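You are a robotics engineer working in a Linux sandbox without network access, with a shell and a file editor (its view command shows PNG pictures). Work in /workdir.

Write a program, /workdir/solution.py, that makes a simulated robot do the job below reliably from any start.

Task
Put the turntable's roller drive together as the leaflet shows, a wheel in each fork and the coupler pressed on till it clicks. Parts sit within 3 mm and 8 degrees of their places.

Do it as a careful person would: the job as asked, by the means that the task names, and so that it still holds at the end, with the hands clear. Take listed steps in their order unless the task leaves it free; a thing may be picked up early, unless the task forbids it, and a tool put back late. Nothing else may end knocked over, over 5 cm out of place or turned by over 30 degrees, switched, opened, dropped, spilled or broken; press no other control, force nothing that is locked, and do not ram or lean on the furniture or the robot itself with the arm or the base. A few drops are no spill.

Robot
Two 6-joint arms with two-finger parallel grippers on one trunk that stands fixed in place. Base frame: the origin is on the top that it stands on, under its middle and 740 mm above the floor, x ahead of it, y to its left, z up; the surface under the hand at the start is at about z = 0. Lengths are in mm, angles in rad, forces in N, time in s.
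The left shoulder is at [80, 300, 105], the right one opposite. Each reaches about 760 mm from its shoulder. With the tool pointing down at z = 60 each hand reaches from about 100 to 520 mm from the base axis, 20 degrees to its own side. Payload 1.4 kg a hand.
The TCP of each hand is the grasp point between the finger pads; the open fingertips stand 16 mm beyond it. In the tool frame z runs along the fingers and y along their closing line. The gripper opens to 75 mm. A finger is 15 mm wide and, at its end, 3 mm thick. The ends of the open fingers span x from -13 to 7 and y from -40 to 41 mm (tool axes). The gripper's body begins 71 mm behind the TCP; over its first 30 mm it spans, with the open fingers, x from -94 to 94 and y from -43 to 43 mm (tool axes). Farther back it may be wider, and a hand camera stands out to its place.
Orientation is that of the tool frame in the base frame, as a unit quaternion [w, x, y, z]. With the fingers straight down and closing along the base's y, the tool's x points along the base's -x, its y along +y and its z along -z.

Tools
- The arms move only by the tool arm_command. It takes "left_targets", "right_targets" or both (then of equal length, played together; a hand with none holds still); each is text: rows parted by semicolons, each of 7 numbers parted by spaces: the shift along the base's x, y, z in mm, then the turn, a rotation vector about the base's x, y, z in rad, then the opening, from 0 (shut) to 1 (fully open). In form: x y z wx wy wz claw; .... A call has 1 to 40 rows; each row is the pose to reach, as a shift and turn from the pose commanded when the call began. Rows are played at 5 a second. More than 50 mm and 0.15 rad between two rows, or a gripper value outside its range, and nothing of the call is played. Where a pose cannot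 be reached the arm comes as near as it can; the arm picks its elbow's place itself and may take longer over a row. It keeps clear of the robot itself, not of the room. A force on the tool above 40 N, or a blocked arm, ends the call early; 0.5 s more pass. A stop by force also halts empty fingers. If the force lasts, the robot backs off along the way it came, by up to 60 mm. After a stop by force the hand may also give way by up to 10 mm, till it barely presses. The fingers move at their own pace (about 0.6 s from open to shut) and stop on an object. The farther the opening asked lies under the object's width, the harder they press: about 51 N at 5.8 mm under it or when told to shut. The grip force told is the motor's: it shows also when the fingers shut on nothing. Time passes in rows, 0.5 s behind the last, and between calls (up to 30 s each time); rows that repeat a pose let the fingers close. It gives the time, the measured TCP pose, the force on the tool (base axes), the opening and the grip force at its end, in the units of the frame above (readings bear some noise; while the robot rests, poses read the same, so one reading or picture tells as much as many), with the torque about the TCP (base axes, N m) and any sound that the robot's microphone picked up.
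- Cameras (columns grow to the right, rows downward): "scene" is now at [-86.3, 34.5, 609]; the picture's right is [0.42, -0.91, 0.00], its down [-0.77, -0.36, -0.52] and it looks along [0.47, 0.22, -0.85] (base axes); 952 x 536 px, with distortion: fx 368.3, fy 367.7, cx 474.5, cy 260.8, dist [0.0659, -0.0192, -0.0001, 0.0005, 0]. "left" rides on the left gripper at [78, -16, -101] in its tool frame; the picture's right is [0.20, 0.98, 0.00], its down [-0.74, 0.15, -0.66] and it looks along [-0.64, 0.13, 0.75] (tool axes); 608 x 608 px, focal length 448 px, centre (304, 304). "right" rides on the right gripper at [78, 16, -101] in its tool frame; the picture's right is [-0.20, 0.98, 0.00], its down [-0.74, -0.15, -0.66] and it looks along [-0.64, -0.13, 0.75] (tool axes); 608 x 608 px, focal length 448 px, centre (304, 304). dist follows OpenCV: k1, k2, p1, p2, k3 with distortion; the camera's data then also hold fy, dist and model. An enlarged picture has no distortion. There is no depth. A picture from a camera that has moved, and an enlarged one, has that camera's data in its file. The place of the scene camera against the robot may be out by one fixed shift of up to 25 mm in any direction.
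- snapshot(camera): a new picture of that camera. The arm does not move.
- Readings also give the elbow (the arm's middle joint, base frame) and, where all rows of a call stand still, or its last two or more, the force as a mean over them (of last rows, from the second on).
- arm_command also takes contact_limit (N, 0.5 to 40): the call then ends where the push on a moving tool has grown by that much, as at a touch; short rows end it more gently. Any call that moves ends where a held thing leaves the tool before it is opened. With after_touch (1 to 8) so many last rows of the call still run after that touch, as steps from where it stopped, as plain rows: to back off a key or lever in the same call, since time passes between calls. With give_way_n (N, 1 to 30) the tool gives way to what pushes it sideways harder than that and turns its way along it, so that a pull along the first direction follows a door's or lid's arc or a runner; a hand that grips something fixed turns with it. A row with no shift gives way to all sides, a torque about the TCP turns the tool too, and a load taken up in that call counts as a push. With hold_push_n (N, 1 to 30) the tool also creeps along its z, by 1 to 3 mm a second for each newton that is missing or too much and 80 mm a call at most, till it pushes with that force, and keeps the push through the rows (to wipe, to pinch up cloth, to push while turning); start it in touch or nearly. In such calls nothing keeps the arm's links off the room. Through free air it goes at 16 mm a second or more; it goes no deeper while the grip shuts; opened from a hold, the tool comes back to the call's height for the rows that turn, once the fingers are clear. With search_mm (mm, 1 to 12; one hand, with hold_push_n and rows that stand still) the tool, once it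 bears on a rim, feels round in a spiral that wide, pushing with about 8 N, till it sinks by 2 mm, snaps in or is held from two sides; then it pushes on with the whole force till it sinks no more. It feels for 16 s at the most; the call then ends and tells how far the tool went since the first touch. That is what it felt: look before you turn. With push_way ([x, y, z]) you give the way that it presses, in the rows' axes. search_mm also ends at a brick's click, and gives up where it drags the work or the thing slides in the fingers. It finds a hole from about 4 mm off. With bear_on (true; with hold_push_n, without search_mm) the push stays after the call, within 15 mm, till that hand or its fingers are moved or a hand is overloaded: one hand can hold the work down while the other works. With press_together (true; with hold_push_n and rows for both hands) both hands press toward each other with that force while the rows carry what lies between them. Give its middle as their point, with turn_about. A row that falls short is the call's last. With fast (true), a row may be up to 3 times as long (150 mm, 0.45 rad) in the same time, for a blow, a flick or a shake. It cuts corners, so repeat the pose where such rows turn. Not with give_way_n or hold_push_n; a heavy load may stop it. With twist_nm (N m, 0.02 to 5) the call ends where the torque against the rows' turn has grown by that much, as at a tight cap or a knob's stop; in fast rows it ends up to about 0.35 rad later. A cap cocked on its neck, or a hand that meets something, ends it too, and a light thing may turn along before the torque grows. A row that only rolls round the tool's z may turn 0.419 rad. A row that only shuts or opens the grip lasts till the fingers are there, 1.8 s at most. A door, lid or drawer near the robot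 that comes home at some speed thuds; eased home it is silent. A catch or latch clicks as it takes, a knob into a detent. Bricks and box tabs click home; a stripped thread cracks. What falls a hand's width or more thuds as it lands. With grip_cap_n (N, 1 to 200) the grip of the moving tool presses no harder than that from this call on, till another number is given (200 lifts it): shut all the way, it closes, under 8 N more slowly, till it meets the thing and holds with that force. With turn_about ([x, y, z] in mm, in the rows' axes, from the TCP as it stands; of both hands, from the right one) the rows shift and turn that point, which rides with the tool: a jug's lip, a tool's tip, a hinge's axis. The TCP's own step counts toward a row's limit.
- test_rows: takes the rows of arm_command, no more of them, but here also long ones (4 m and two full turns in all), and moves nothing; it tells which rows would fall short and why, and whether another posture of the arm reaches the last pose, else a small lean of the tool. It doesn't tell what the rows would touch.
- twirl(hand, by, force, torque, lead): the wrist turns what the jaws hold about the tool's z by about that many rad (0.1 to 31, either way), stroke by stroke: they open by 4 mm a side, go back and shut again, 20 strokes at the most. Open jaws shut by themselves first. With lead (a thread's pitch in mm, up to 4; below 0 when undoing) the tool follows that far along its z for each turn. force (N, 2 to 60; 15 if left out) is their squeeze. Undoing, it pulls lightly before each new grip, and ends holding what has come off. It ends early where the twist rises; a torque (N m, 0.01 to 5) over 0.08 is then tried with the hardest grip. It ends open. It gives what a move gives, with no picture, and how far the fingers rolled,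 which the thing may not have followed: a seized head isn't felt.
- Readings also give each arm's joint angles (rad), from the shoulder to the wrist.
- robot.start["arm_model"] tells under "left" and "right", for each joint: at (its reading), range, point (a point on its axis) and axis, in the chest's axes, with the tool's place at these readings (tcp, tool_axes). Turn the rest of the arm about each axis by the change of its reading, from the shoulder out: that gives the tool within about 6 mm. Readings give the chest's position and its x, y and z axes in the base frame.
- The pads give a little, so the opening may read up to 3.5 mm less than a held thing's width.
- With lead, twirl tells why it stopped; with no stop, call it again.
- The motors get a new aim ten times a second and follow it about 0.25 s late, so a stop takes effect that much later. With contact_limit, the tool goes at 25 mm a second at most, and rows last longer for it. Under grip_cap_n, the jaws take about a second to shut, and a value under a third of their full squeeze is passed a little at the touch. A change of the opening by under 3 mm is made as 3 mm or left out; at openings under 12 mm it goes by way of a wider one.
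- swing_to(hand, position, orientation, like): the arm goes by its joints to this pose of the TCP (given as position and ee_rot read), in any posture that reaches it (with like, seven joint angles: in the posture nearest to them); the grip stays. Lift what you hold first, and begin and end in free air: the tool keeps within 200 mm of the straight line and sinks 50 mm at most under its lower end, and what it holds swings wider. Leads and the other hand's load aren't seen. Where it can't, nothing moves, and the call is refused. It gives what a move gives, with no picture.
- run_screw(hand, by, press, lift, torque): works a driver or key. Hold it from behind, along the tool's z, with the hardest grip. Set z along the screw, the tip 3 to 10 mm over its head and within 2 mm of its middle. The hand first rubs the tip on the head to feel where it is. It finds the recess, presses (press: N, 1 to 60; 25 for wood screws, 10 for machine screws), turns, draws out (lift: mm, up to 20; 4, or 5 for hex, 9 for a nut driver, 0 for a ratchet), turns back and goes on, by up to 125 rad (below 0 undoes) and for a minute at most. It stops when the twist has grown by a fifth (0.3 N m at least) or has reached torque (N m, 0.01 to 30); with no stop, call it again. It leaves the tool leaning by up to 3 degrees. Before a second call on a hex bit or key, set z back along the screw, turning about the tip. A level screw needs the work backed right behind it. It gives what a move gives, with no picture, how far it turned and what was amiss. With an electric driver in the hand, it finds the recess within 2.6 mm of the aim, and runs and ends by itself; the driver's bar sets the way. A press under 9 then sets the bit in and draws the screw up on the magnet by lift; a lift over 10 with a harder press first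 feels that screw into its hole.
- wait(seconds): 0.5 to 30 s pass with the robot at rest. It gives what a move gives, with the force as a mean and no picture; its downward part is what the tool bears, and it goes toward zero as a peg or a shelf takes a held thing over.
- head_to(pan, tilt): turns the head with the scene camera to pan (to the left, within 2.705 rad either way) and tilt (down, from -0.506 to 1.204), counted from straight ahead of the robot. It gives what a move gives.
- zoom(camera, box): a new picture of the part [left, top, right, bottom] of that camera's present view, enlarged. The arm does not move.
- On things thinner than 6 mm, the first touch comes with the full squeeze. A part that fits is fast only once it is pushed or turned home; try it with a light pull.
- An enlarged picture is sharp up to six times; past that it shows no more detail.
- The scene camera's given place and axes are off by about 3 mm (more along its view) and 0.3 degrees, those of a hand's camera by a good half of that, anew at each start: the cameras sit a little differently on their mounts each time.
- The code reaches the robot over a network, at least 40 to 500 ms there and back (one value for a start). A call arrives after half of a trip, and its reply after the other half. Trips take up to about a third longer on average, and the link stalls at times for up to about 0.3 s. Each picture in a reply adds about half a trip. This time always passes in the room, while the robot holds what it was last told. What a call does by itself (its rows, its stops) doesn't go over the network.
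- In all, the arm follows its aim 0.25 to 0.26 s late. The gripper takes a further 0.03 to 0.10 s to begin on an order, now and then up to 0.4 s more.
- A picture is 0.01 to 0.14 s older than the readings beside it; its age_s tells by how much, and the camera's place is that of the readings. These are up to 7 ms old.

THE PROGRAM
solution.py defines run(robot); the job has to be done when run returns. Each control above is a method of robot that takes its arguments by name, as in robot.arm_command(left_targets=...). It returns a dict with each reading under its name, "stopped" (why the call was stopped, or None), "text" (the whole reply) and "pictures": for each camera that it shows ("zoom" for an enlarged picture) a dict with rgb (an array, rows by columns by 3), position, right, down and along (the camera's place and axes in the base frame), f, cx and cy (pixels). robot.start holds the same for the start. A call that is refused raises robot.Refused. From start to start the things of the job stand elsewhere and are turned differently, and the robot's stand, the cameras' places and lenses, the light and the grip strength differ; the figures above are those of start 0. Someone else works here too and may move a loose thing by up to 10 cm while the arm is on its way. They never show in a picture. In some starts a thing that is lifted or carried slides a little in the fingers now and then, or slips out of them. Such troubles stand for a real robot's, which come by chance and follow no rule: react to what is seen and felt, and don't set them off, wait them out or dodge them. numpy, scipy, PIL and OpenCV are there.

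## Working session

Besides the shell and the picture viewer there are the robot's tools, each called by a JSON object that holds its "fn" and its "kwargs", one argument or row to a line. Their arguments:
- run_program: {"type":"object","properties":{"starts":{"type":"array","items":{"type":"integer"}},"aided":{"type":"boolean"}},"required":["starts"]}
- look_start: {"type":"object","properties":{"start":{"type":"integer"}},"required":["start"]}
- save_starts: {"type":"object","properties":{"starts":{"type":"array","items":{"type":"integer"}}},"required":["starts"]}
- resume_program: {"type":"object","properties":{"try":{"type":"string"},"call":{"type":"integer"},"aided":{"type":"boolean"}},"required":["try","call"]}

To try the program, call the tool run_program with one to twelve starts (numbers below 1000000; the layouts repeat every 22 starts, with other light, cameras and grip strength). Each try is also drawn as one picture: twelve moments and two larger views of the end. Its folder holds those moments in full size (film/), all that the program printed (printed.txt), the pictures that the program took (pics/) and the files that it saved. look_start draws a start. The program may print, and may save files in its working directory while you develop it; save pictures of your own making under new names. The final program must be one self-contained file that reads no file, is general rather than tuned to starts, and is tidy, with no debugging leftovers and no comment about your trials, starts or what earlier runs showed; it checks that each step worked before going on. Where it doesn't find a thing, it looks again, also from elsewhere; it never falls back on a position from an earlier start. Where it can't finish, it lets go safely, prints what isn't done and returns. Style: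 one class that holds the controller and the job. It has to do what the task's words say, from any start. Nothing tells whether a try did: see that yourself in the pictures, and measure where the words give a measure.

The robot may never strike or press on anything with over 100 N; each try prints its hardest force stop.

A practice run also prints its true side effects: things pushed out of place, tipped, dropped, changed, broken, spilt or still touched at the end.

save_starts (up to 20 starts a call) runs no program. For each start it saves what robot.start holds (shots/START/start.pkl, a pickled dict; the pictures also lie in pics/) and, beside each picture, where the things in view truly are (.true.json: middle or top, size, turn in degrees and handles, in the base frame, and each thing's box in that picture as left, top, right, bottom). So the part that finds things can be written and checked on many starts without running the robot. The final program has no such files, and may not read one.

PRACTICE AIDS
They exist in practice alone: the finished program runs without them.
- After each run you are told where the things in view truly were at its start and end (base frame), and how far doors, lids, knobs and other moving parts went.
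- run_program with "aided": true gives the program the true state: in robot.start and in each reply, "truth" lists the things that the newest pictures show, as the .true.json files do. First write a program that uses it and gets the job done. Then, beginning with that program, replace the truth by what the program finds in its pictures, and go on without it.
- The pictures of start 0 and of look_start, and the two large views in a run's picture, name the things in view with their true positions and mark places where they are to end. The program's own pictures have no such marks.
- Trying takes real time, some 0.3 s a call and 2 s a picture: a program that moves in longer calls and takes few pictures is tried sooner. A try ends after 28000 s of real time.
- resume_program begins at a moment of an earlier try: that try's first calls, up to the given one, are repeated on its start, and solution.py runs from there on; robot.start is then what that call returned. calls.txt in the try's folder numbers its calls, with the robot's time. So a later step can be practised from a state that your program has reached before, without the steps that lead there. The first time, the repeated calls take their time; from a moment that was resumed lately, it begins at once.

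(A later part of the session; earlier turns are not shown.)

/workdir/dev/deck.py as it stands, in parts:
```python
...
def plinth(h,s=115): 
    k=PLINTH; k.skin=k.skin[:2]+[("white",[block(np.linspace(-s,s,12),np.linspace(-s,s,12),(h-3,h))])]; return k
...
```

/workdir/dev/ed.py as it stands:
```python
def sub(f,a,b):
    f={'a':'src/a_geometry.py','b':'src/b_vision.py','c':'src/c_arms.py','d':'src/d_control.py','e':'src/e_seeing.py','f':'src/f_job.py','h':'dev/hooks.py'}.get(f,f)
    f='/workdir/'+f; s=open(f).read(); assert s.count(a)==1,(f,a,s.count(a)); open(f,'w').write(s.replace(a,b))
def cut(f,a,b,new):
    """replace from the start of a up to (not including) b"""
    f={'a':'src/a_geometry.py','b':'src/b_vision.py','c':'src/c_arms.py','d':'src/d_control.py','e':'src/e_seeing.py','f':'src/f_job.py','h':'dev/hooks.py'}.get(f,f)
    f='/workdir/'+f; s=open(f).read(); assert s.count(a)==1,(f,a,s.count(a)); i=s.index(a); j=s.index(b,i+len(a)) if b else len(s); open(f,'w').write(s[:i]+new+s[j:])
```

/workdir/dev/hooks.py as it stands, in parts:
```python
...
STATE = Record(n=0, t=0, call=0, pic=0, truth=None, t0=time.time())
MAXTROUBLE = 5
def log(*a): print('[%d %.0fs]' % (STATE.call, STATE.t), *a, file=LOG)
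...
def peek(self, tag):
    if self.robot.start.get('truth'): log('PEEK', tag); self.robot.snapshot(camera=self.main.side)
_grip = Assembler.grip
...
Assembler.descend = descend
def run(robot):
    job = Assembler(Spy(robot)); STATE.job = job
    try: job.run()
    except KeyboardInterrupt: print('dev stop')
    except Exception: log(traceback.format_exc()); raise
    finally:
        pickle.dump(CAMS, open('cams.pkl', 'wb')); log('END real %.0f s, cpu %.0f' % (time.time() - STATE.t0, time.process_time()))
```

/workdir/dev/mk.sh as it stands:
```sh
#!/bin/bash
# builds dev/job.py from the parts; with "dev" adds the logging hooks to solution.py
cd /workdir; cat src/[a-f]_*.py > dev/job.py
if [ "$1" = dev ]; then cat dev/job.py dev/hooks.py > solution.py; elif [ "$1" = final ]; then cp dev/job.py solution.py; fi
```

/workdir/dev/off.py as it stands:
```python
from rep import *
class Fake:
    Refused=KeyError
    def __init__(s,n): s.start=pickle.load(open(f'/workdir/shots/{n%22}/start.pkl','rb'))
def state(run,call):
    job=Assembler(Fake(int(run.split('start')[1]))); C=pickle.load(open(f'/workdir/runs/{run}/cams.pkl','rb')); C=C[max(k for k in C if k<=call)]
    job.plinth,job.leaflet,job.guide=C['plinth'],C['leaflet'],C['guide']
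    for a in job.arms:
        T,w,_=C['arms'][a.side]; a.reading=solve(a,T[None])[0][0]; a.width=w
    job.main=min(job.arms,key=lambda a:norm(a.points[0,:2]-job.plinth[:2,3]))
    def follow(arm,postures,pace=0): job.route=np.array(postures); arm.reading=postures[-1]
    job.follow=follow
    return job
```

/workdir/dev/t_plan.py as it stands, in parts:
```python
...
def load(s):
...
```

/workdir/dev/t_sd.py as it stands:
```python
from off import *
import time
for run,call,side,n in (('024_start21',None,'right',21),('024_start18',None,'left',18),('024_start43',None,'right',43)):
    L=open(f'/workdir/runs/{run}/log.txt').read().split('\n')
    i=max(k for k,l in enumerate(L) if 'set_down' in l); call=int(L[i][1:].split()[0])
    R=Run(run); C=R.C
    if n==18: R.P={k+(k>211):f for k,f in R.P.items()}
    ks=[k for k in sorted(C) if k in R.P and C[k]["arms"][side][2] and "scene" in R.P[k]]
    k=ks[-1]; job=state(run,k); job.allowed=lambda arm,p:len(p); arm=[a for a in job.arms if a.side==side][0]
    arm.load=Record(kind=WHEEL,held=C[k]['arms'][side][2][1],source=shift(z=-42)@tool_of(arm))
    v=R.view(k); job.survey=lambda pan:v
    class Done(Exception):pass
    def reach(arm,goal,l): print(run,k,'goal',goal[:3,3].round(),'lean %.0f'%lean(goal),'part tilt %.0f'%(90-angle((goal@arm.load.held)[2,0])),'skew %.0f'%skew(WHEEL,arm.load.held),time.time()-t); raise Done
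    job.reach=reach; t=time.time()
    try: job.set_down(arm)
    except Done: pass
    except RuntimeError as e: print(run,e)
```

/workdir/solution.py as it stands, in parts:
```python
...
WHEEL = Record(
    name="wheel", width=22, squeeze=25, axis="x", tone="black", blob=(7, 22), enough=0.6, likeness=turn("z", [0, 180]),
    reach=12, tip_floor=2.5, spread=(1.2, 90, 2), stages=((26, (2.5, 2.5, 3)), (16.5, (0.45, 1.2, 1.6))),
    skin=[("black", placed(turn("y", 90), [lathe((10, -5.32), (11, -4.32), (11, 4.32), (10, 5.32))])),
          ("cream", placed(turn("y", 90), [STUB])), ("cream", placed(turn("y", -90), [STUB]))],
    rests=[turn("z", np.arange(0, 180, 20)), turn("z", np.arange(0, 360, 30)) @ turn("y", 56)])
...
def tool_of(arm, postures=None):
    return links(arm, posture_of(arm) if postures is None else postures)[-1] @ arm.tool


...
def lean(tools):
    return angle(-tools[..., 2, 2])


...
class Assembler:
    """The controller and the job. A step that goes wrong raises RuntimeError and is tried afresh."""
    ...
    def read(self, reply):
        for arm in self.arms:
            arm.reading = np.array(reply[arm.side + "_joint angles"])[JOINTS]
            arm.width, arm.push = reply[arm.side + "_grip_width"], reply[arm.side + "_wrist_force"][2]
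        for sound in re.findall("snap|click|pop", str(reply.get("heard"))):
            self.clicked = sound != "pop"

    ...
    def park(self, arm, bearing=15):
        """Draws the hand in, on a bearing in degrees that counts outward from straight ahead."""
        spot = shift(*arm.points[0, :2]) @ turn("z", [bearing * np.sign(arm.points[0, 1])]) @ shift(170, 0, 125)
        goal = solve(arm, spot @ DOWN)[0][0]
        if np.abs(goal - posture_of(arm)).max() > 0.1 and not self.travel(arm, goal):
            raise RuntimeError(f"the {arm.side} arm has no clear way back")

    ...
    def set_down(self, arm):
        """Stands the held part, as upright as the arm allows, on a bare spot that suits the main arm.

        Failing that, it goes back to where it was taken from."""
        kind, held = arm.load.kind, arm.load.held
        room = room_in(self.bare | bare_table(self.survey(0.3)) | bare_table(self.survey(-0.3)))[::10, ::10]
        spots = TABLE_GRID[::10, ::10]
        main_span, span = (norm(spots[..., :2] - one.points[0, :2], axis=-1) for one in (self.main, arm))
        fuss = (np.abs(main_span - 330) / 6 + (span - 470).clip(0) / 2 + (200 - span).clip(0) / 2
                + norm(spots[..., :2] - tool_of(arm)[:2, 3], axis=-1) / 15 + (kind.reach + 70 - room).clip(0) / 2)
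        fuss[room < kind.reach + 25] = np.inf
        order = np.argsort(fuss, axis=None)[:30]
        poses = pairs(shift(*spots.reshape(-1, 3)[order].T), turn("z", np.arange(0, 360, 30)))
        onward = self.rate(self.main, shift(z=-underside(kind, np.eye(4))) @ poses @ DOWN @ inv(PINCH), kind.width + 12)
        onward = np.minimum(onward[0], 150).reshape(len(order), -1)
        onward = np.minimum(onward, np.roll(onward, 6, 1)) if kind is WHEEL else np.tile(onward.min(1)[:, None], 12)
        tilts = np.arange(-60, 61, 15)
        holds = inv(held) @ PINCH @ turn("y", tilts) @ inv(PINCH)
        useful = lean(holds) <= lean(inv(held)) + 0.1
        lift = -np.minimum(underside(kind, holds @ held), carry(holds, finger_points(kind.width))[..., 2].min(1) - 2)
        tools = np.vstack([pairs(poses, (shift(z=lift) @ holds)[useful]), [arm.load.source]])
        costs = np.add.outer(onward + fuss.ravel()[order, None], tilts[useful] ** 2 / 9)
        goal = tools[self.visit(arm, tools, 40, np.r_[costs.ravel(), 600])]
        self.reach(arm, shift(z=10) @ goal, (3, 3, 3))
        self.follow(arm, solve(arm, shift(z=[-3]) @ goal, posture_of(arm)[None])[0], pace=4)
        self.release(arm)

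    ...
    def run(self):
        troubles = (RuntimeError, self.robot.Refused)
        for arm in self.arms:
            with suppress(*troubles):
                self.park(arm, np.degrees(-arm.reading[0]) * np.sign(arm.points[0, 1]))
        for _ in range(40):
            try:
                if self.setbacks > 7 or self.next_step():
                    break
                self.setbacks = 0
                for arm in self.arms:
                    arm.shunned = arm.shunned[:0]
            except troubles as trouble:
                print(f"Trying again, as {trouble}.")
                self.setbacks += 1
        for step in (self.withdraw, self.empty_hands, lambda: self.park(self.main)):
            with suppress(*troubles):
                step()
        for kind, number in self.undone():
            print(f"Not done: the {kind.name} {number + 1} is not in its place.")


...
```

{"fn": "run_program", "kwargs": {
  "starts": [110,111,112,113,114,115,116,117,118,119,120,121]
}}

```text
start 110: the program ran to its end; ended at 341 s after 269 calls; force stops 0; side effects: none; picture: runs/026_start110/film.png
truly, at the start (base frame, mm): turntable plinth middle [242.0, 268.0, 30.0], turned 91.0 degrees; roller guide middle [229.0, 569.0, 8.0], turned -133.0 degrees; turntable wheel middle [317.0, 15.0, 11.0], turned -171.0 degrees; turntable wheel middle [315.0, 70.0, 11.0], turned 103.0 degrees; turntable wheel middle [104.0, 40.0, 11.0], turned -72.0 degrees; drive coupler middle [-15.0, 126.0, 9.0], turned 73.0 degrees; leaflet middle [514.0, 340.0, 133.0], turned -100.0 degrees; wheel rest middle [182.0, -35.0, 4.0], turned -90.0 degrees
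truly, at the end (base frame, mm): turntable plinth middle [242.0, 268.0, 30.0], turned 91.0 degrees; roller guide middle [259.0, 268.0, 42.0], turned -89.0 degrees; turntable wheel middle [323.0, 268.0, 45.0], turned -179.0 degrees; turntable wheel middle [203.0, 198.0, 45.0], turned 61.0 degrees; turntable wheel middle [201.0, 336.0, 45.0], turned -59.0 degrees; drive coupler middle [242.0, 268.0, 60.0], turned 151.0 degrees; leaflet middle [514.0, 340.0, 133.0], turned -100.0 degrees; wheel rest middle [182.0, -35.0, 4.0], turned -90.0 degrees

start 111: the program ran to its end; ended at 574 s after 414 calls; force stops 0; side effects: none; picture: runs/026_start111/film.png
truly, at the start (base frame, mm): turntable plinth middle [323.0, 360.0, 30.0], turned -80.0 degrees; roller guide middle [353.0, 619.0, 8.0], turned 25.0 degrees; turntable wheel middle [308.0, 21.0, 11.0], turned 44.0 degrees; turntable wheel middle [206.0, 163.0, 11.0], turned -41.0 degrees; drive coupler middle [394.0, 78.0, 9.0], turned 179.0 degrees; wheel rest middle [232.0, 15.0, 4.0], turned -90.0 degrees
truly, at the end (base frame, mm): turntable plinth middle [323.0, 360.0, 30.0], turned -80.0 degrees; roller guide middle [339.0, 363.0, 42.0], turned -81.0 degrees; turntable wheel middle [402.0, 374.0, 45.0], turned -170.0 degrees; turntable wheel middle [294.0, 287.0, 45.0], turned -110.0 degrees; drive coupler middle [323.0, 360.0, 60.0], turned 160.0 degrees; wheel rest middle [232.0, 15.0, 4.0], turned -90.0 degrees; leaflet middle [589.0, 344.0, 133.0], turned -89.0 degrees
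Trying again, as the left arm was stopped: out of reach.
Trying again, as the left arm was stopped: out of reach.

start 112: the program ran to its end; ended at 364 s after 278 calls; force stops 0; side effects: none; picture: runs/026_start112/film.png
truly, at the start (base frame, mm): turntable plinth middle [265.0, -218.0, 30.0], turned 73.0 degrees; roller guide middle [221.0, 85.0, 8.0], turned -140.0 degrees; turntable wheel middle [362.0, -496.0, 11.0], turned -20.0 degrees; turntable wheel middle [317.0, -509.0, 11.0], turned 63.0 degrees; turntable wheel middle [94.0, -538.0, 11.0], turned 124.0 degrees; drive coupler middle [95.0, -428.0, 9.0], turned -171.0 degrees; wheel rest middle [232.0, -485.0, 4.0], turned -90.0 degrees; leaflet middle [575.0, -94.0, 133.0], turned -81.0 degrees
truly, at the end (base frame, mm): turntable plinth middle [311.0, -207.0, 30.0], turned 73.0 degrees; roller guide middle [299.0, -218.0, 42.0], turned 132.0 degrees; turntable wheel middle [251.0, -260.0, 45.0], turned 42.0 degrees; turntable wheel middle [295.0, -128.0, 45.0], turned -78.0 degrees; turntable wheel middle [388.0, -232.0, 45.0], turned 162.0 degrees; drive coupler middle [311.0, -207.0, 60.0], turned -108.0 degrees; wheel rest middle [232.0, -485.0, 4.0], turned -90.0 degrees; leaflet middle [575.0, -94.0, 133.0], turned -81.0 degrees

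start 113: the program ran to its end; ended at 395 s after 301 calls; force stops 0; side effects: none; picture: runs/026_start113/film.png
truly, at the start (base frame, mm): turntable plinth middle [315.0, 259.0, 30.0], turned -98.0 degrees; roller guide middle [247.0, 548.0, 8.0], turned 101.0 degrees; turntable wheel middle [88.0, 36.0, 11.0], turned 41.0 degrees; turntable wheel middle [373.0, -129.0, 11.0], turned -4.0 degrees; turntable wheel middle [255.0, 60.0, 11.0], turned -4.0 degrees; drive coupler middle [285.0, -46.0, 9.0], turned -101.0 degrees; leaflet middle [588.0, 300.0, 133.0], turned -90.0 degrees; wheel rest middle [232.0, -85.0, 4.0], turned -90.0 degrees
truly, at the end (base frame, mm): turntable plinth middle [315.0, 259.0, 30.0], turned -98.0 degrees; roller guide middle [310.0, 274.0, 42.0], turned 19.0 degrees; turntable wheel middle [263.0, 197.0, 45.0], turned 49.0 degrees; turntable wheel middle [394.0, 244.0, 45.0], turned -10.0 degrees; turntable wheel middle [289.0, 334.0, 45.0], turned -71.0 degrees; drive coupler middle [315.0, 259.0, 60.0], turned -97.0 degrees; wheel rest middle [232.0, -85.0, 4.0], turned -90.0 degrees; leaflet middle [588.0, 300.0, 133.0], turned -90.0 degrees

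start 114: the program ran to its end; ended at 390 s after 310 calls; force stops 0; side effects: none; picture: runs/026_start114/film.png
truly, at the start (base frame, mm): turntable plinth middle [295.0, 224.0, 30.0], turned -91.0 degrees; roller guide middle [124.0, 484.0, 8.0], turned 60.0 degrees; turntable wheel middle [103.0, 102.0, 11.0], turned 63.0 degrees; turntable wheel middle [164.0, 70.0, 11.0], turned 124.0 degrees; turntable wheel middle [435.0, 77.0, 11.0], turned -61.0 degrees; drive coupler middle [434.0, -180.0, 9.0], turned 116.0 degrees; leaflet middle [596.0, 154.0, 133.0], turned -89.0 degrees; wheel rest middle [232.0, -85.0, 4.0], turned -90.0 degrees
truly, at the end (base frame, mm): turntable plinth middle [295.0, 224.0, 30.0], turned -91.0 degrees; roller guide middle [288.0, 238.0, 42.0], turned 27.0 degrees; turntable wheel middle [375.0, 219.0, 45.0], turned 177.0 degrees; turntable wheel middle [251.0, 156.0, 45.0], turned 56.0 degrees; turntable wheel middle [259.0, 294.0, 45.0], turned -63.0 degrees; drive coupler middle [295.0, 224.0, 60.0], turned 149.0 degrees; wheel rest middle [232.0, -85.0, 4.0], turned -90.0 degrees; leaflet middle [596.0, 154.0, 133.0], turned -89.0 degrees

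start 115: the program ran to its end; ended at 338 s after 304 calls; force stops 0; side effects: none; picture: runs/026_start115/film.png
truly, at the start (base frame, mm): turntable plinth middle [278.0, 264.0, 30.0], turned 87.0 degrees; roller guide middle [264.0, 528.0, 8.0], turned -142.0 degrees; turntable wheel middle [281.0, -205.0, 11.0], turned 130.0 degrees; turntable wheel middle [149.0, 54.0, 11.0], turned 37.0 degrees; turntable wheel middle [329.0, 37.0, 11.0], turned 174.0 degrees; drive coupler middle [278.0, 67.0, 9.0], turned -93.0 degrees; leaflet middle [595.0, 199.0, 133.0], turned -91.0 degrees; wheel rest middle [232.0, -85.0, 4.0], turned -90.0 degrees
truly, at the end (base frame, mm): turntable plinth middle [278.0, 264.0, 30.0], turned 87.0 degrees; roller guide middle [295.0, 262.0, 42.0], turned -94.0 degrees; turntable wheel middle [234.0, 196.0, 45.0], turned 57.0 degrees; turntable wheel middle [243.0, 335.0, 45.0], turned -64.0 degrees; turntable wheel middle [358.0, 258.0, 45.0], turned 176.0 degrees; drive coupler middle [278.0, 264.0, 60.0], turned -93.0 degrees; wheel rest middle [232.0, -85.0, 4.0], turned -90.0 degrees; leaflet middle [595.0, 199.0, 133.0], turned -91.0 degrees
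Trying again, as the wheel slipped out of the fingers.

start 116: the program ran to its end; ended at 352 s after 264 calls; force stops 0; side effects: none; picture: runs/026_start116/film.png
truly, at the start (base frame, mm): turntable plinth middle [319.0, -170.0, 30.0], turned -47.0 degrees; roller guide middle [200.0, 84.0, 8.0], turned -178.0 degrees; turntable wheel middle [555.0, -363.0, 11.0], turned -101.0 degrees; turntable wheel middle [399.0, -317.0, 11.0], turned -93.0 degrees; drive coupler middle [487.0, -280.0, 9.0], turned -109.0 degrees; wheel rest middle [507.0, -462.0, 4.0], turned -45.0 degrees; leaflet middle [609.0, -65.0, 133.0], turned -43.0 degrees
truly, at the end (base frame, mm): turntable plinth middle [319.0, -170.0, 30.0], turned -47.0 degrees; roller guide middle [323.0, -186.0, 42.0], turned -167.0 degrees; turntable wheel middle [337.0, -248.0, 45.0], turned 103.0 degrees; turntable wheel middle [243.0, -147.0, 45.0], turned 163.0 degrees; turntable wheel middle [378.0, -115.0, 45.0], turned -137.0 degrees; drive coupler middle [319.0, -170.0, 60.0], turned -47.0 degrees; wheel rest middle [507.0, -462.0, 4.0], turned -45.0 degrees

start 117: the program ran to its end; ended at 411 s after 306 calls; force stops 0; side effects: none; picture: runs/026_start117/film.png
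truly, at the start (base frame, mm): turntable plinth middle [329.0, 248.0, 30.0], turned -78.0 degrees; roller guide middle [351.0, 542.0, 8.0], turned 4.0 degrees; turntable wheel middle [221.0, 79.0, 11.0], turned 59.0 degrees; turntable wheel middle [292.0, -165.0, 11.0], turned 35.0 degrees; turntable wheel middle [331.0, 82.0, 11.0], turned -20.0 degrees; drive coupler middle [331.0, -38.0, 9.0], turned -6.0 degrees; leaflet middle [600.0, 214.0, 133.0], turned -89.0 degrees; wheel rest middle [232.0, -85.0, 4.0], turned -90.0 degrees
truly, at the end (base frame, mm): turntable plinth middle [329.0, 248.0, 30.0], turned -78.0 degrees; roller guide middle [345.0, 251.0, 42.0], turned -79.0 degrees; turntable wheel middle [302.0, 172.0, 45.0], turned 71.0 degrees; turntable wheel middle [276.0, 308.0, 45.0], turned 131.0 degrees; turntable wheel middle [407.0, 264.0, 45.0], turned 11.0 degrees; drive coupler middle [329.0, 248.0, 60.0], turned 42.0 degrees; wheel rest middle [232.0, -85.0, 4.0], turned -90.0 degrees; leaflet middle [600.0, 214.0, 133.0], turned -89.0 degrees

start 118: the program ran to its end; ended at 356 s after 281 calls; force stops 0; side effects: none; picture: runs/026_start118/film.png
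truly, at the start (base frame, mm): turntable plinth middle [241.0, 236.0, 30.0], turned 177.0 degrees; roller guide middle [201.0, 563.0, 8.0], turned -32.0 degrees; turntable wheel middle [83.0, 94.0, 11.0], turned -25.0 degrees; turntable wheel middle [122.0, -3.0, 11.0], turned 12.0 degrees; turntable wheel middle [330.0, 0.0, 11.0], turned -1.0 degrees; drive coupler middle [-41.0, 96.0, 9.0], turned -141.0 degrees; leaflet middle [551.0, 288.0, 133.0], turned -89.0 degrees; wheel rest middle [182.0, -35.0, 4.0], turned -90.0 degrees
truly, at the end (base frame, mm): turntable plinth middle [241.0, 236.0, 30.0], turned 177.0 degrees; roller guide middle [258.0, 235.0, 42.0], turned -92.0 degrees; turntable wheel middle [198.0, 168.0, 45.0], turned -122.0 degrees; turntable wheel middle [204.0, 306.0, 45.0], turned -63.0 degrees; turntable wheel middle [321.0, 232.0, 45.0], turned -2.0 degrees; drive coupler middle [241.0, 236.0, 60.0], turned 27.0 degrees; leaflet middle [551.0, 288.0, 133.0], turned -89.0 degrees; wheel rest middle [182.0, -35.0, 4.0], turned -90.0 degrees

start 119: the program ran to its end; ended at 361 s after 313 calls; force stops 0; side effects: none; picture: runs/026_start119/film.png
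truly, at the start (base frame, mm): turntable plinth middle [332.0, 201.0, 30.0], turned -97.0 degrees; roller guide middle [263.0, 525.0, 8.0], turned 59.0 degrees; turntable wheel middle [80.0, 146.0, 11.0], turned 11.0 degrees; turntable wheel middle [141.0, 8.0, 11.0], turned 12.0 degrees; turntable wheel middle [430.0, -50.0, 11.0], turned 177.0 degrees; drive coupler middle [105.0, 81.0, 9.0], turned -34.0 degrees; leaflet middle [587.0, 248.0, 133.0], turned -86.0 degrees; wheel rest middle [232.0, -85.0, 4.0], turned -90.0 degrees
truly, at the end (base frame, mm): turntable plinth middle [332.0, 201.0, 30.0], turned -97.0 degrees; roller guide middle [326.0, 217.0, 42.0], turned 22.0 degrees; turntable wheel middle [283.0, 139.0, 45.0], turned 52.0 degrees; turntable wheel middle [302.0, 276.0, 45.0], turned -68.0 degrees; turntable wheel middle [412.0, 191.0, 45.0], turned 172.0 degrees; drive coupler middle [332.0, 201.0, 60.0], turned 22.0 degrees; wheel rest middle [232.0, -85.0, 4.0], turned -90.0 degrees; leaflet middle [587.0, 248.0, 133.0], turned -86.0 degrees
Trying again, as the roller guide slipped out of the fingers.
Trying again, as the wheel is no longer where it was seen.

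start 120: the program ran to its end; ended at 447 s after 344 calls; force stops 0; side effects: none; picture: runs/026_start120/film.png
truly, at the start (base frame, mm): turntable plinth middle [302.0, -223.0, 30.0], turned 140.0 degrees; roller guide middle [183.0, 51.0, 8.0], turned 65.0 degrees; turntable wheel middle [588.0, -367.0, 11.0], turned 175.0 degrees; turntable wheel middle [436.0, -321.0, 11.0], turned 177.0 degrees; turntable wheel middle [417.0, -569.0, 11.0], turned 100.0 degrees; drive coupler middle [648.0, -404.0, 9.0], turned 73.0 degrees; leaflet middle [570.0, -93.0, 133.0], turned -54.0 degrees; wheel rest middle [507.0, -462.0, 4.0], turned -45.0 degrees
truly, at the end (base frame, mm): turntable plinth middle [301.0, -155.0, 30.0], turned 138.0 degrees; roller guide middle [284.0, -152.0, 42.0], turned 79.0 degrees; turntable wheel middle [326.0, -231.0, 45.0], turned 108.0 degrees; turntable wheel middle [354.0, -95.0, 45.0], turned -131.0 degrees; turntable wheel middle [221.0, -139.0, 45.0], turned 168.0 degrees; drive coupler middle [301.0, -155.0, 60.0], turned -161.0 degrees; wheel rest middle [507.0, -462.0, 4.0], turned -45.0 degrees; leaflet middle [570.0, -93.0, 133.0], turned -54.0 degrees

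start 121: the program ran to its end; ended at 400 s after 277 calls; force stops 0; side effects: none; picture: runs/026_start121/film.png
truly, at the start (base frame, mm): turntable plinth middle [296.0, 248.0, 30.0], turned 8.0 degrees; roller guide middle [259.0, 500.0, 8.0], turned -27.0 degrees; turntable wheel middle [457.0, 67.0, 11.0], turned 143.0 degrees; turntable wheel middle [340.0, 67.0, 11.0], turned 175.0 degrees; turntable wheel middle [327.0, -1.0, 11.0], turned -154.0 degrees; drive coupler middle [152.0, 77.0, 9.0], turned -177.0 degrees; leaflet middle [552.0, 380.0, 133.0], turned -94.0 degrees; wheel rest middle [232.0, 15.0, 4.0], turned -90.0 degrees
truly, at the end (base frame, mm): turntable plinth middle [273.0, 289.0, 30.0], turned 8.0 degrees; roller guide middle [290.0, 291.0, 42.0], turned -84.0 degrees; turntable wheel middle [240.0, 217.0, 45.0], turned 66.0 degrees; turntable wheel middle [353.0, 298.0, 45.0], turned -173.0 degrees; turntable wheel middle [227.0, 354.0, 45.0], turned 126.0 degrees; drive coupler middle [273.0, 289.0, 60.0], turned -82.0 degrees; leaflet middle [552.0, 380.0, 133.0], turned -94.0 degrees; wheel rest middle [232.0, 15.0, 4.0], turned -90.0 degrees
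```

View /workdir/runs/026_start111/film.png

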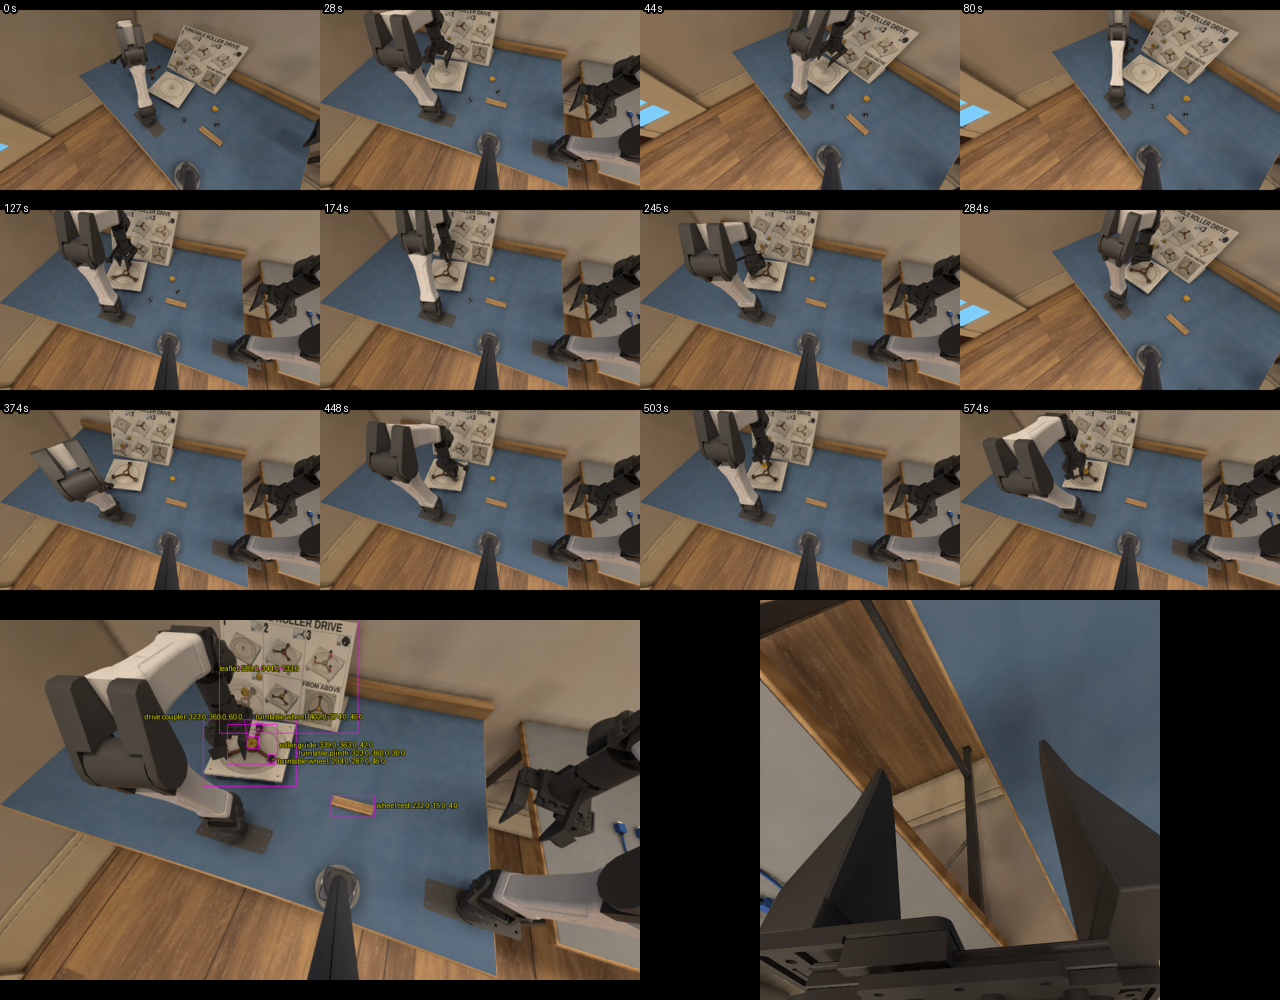

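View /workdir/runs/026_start120/film.png

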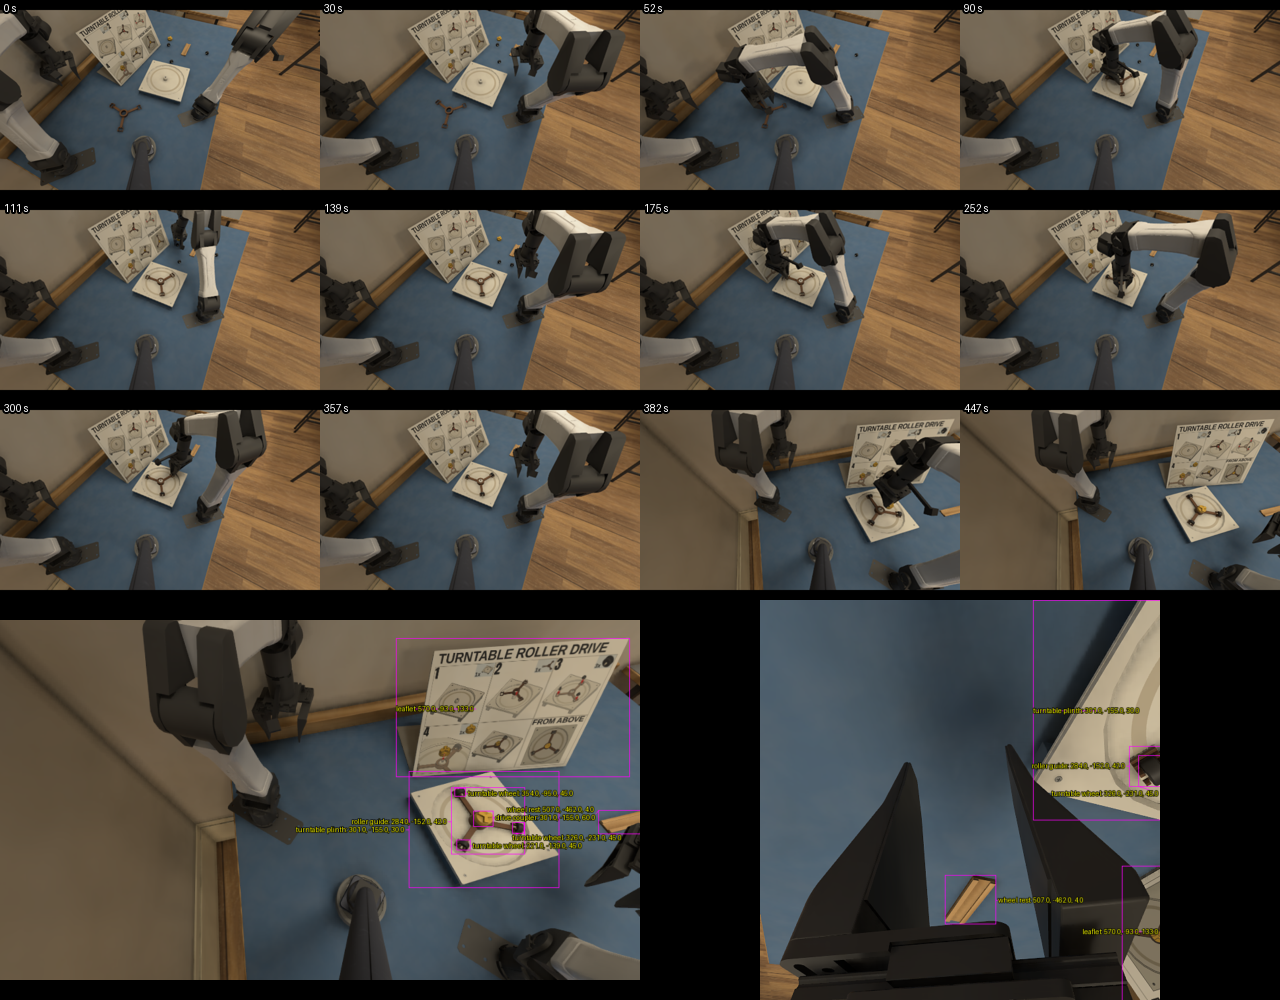

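```bash
cd /workdir; cat > dev/last.py <<'E'
import sys,glob,os,cv2,numpy as np
rows=[]
for run in sys.argv[1:]:
    fs=sorted(glob.glob(f'/workdir/runs/{run}/pics/*.png'),key=lambda f:int(os.path.basename(f).split('_')[0]))
    ims=[cv2.resize(cv2.imread(f),(300,300)) for f in fs[-6:]]
    cv2.putText(ims[0],run,(5,20),0,.6,(0,255,255),2); rows.append(np.hstack(ims))
cv2.imwrite('/workdir/dev/a.png',np.vstack(rows))
E
python dev/last.py 026_start111 026_start115 026_start119
```

```text
(no output)
```

View /workdir/dev/a.png

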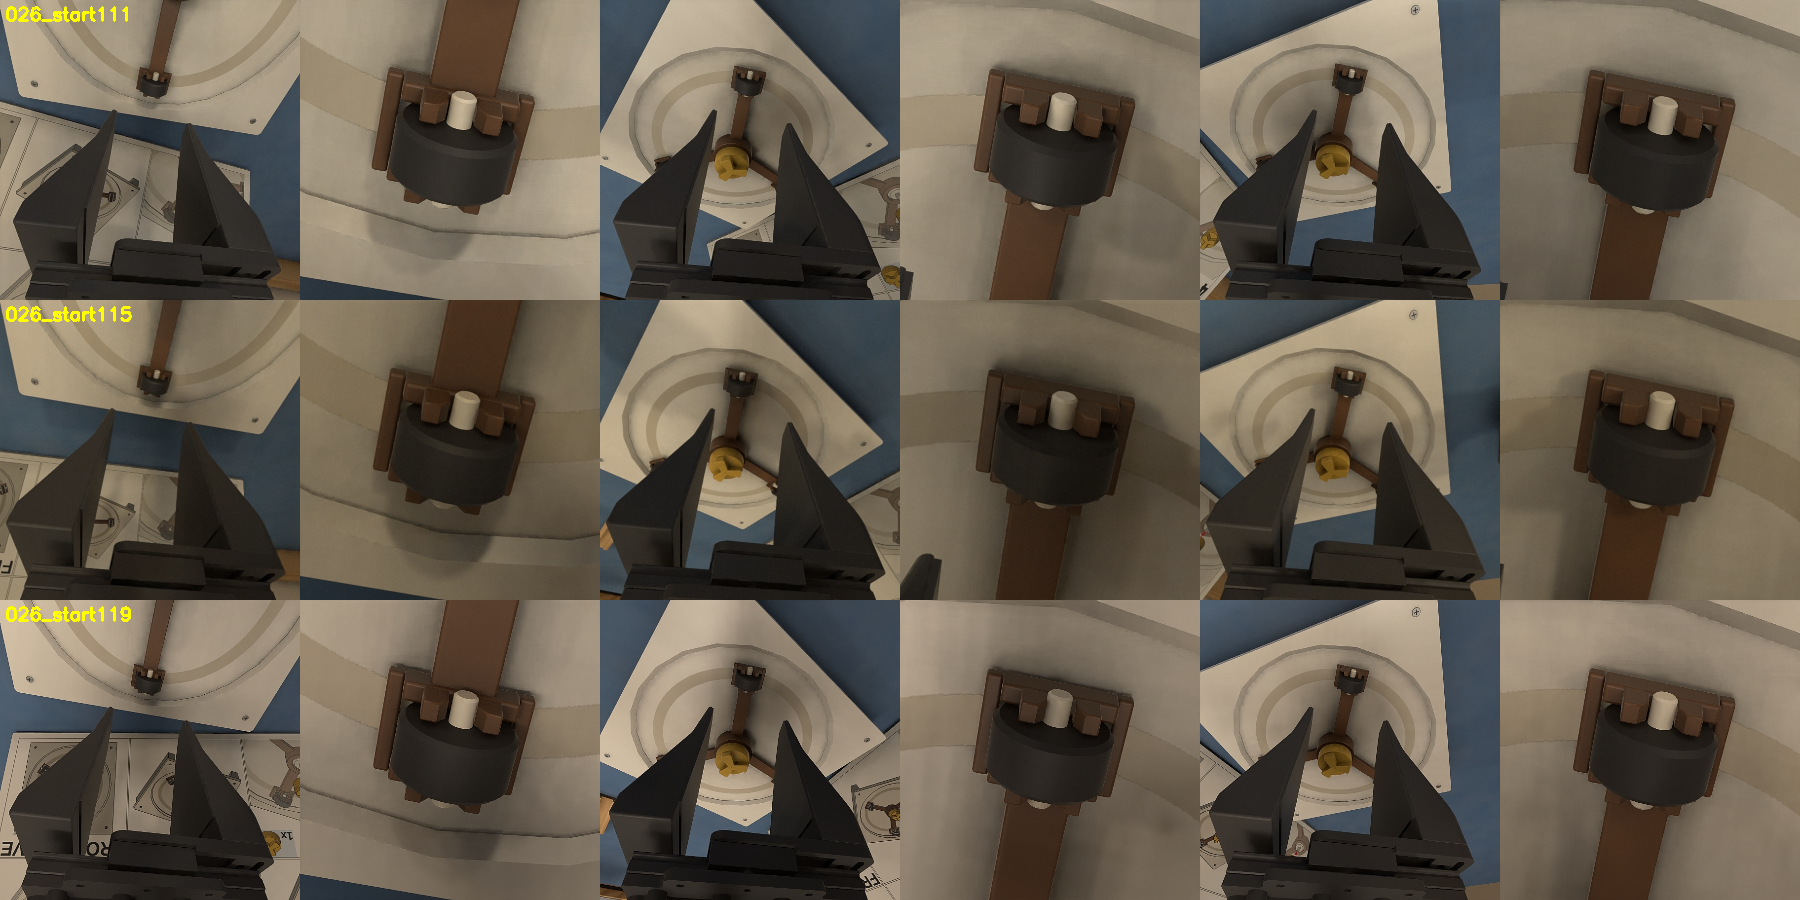

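```bash
cd /workdir; cp solution.py dev/final_026.py; grep -H "slipped" runs/*/printed.txt | sed 's/runs\///; s/\/printed.txt:Trying again, as//' ; echo; ls -d runs/0{1[5-9],2}* | wc -l; grep -h "Trying again" runs/02[2456]*/printed.txt | sort | uniq -c | sort -rn
```

```text
020_start2 the wheel slipped out of the fingers.
020_start8 the wheel slipped out of the fingers.
022_start14 the coupler slipped out of the fingers.
022_start18 the wheel slipped out of the fingers.
022_start18 the wheel slipped out of the fingers.
022_start18 the wheel slipped out of the fingers.
022_start2 the wheel slipped out of the fingers.
024_start18 the roller guide slipped out of the fingers.
024_start18 the wheel slipped out of the fingers.
024_start4 the wheel slipped out of the fingers.
026_start115 the wheel slipped out of the fingers.
026_start119 the roller guide slipped out of the fingers.

82
     11 Trying again, as the right arm has no clear posture for its next step.
     11 Trying again, as the left arm was stopped: out of reach.
      8 Trying again, as the roller guide is no longer where it was seen.
      7 Trying again, as the wheel slipped out of the fingers.
      6 Trying again, as the left arm has no clear posture for its next step.
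      4 Trying again, as no loose wheel is to be seen.
      2 Trying again, as the wheel is no longer where it was seen.
      2 Trying again, as the roller guide slipped out of the fingers.
      2 Trying again, as the hand does not come to its mark.
      1 Trying again, as the wheel does not go into its place.
      1 Trying again, as the right arm was stopped: out of reach.
      1 Trying again, as the plinth is not where it was seen.
      1 Trying again, as the left hand has no way to grasp the wheel.
      1 Trying again, as the coupler slipped out of the fingers.
      1 Trying again, as the coupler is no longer where it was seen.
```

```bash
cd /workdir; . dev/env; python - <<'E'
from ed import *
sub('f','tilts = np.arange(-60, 61, 15)','tilts = np.arange(-105, 106, 15)')
sub('f','useful = lean(holds) <= lean(inv(held)) + 0.1','useful = lean(holds) <= min(lean(inv(held)) + 0.1, 50)')
sub('f','lambda: self.park(self.main)):','lambda: self.park(self.main, 70)):')
sub('h','MAXTROUBLE = 5','MAXTROUBLE = 12\nDROPS = int(open("/workdir/dev/drops.txt").read()) if os.path.exists("/workdir/dev/drops.txt") else 0')
sub('h','def run(robot):','''RNG = np.random.default_rng(int(time.time() * 1e6) % 2**31 + os.getpid())
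_drive = Assembler.drive
DROPPED = []
def drive(self, arm, postures):
    import inspect as I
    stack = [f.function for f in I.stack()]
    if arm.load and len(DROPPED) < DROPS_ON and 'follow' in stack and 'set_down' not in stack and DROPPED.count(arm.load.kind.name) < (2 if arm.load.kind is WHEEL else 1):
        p = {'wheel': 1 / 70, 'coupler': 1 / 22, 'roller guide': 1 / 50}[arm.load.kind.name]
        hit = np.nonzero(RNG.random(len(postures)) < p)[0]
        if len(hit):
            _drive(self, arm, postures[:hit[0] + 1]); DROPPED.append(arm.load.kind.name)
            log('DROP TROUBLE', arm.load.kind.name, (tool_of(arm) @ arm.load.held)[:3, 3], 'plinth', self.plinth[:2, 3])
            load, arm.load = arm.load, None
            _grip(self, arm, load.kind.width + 6); arm.load = load
            _grip(self, arm, 0)
            postures = postures[hit[0]:]
    _drive(self, arm, postures)
Assembler.drive = drive
def run(robot):''')
s=open('/workdir/dev/hooks.py').read()
s=s.replace('DROPS = int(open("/workdir/dev/drops.txt").read()) if os.path.exists("/workdir/dev/drops.txt") else 0','DROPS_ON = 4').replace("if self.robot.start.get('truth'): log('PEEK'","if False: log('PEEK'")
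open('/workdir/dev/hooks.py','w').write(s)
E
dev/mk.sh dev; python dev/t_sd.py; python -c "import ast;ast.parse(open('solution.py').read())"
```

```text
024_start21 226 goal [161.  -8.  33.] lean 7 part tilt 0 skew 30 0.32898879051208496
024_start18 246 goal [105. -37.  29.] lean 37 part tilt 15 skew 53 0.7430706024169922
024_start43 270 goal [161.  -7.  32.] lean 9 part tilt 0 skew 27 0.3967304229736328
```

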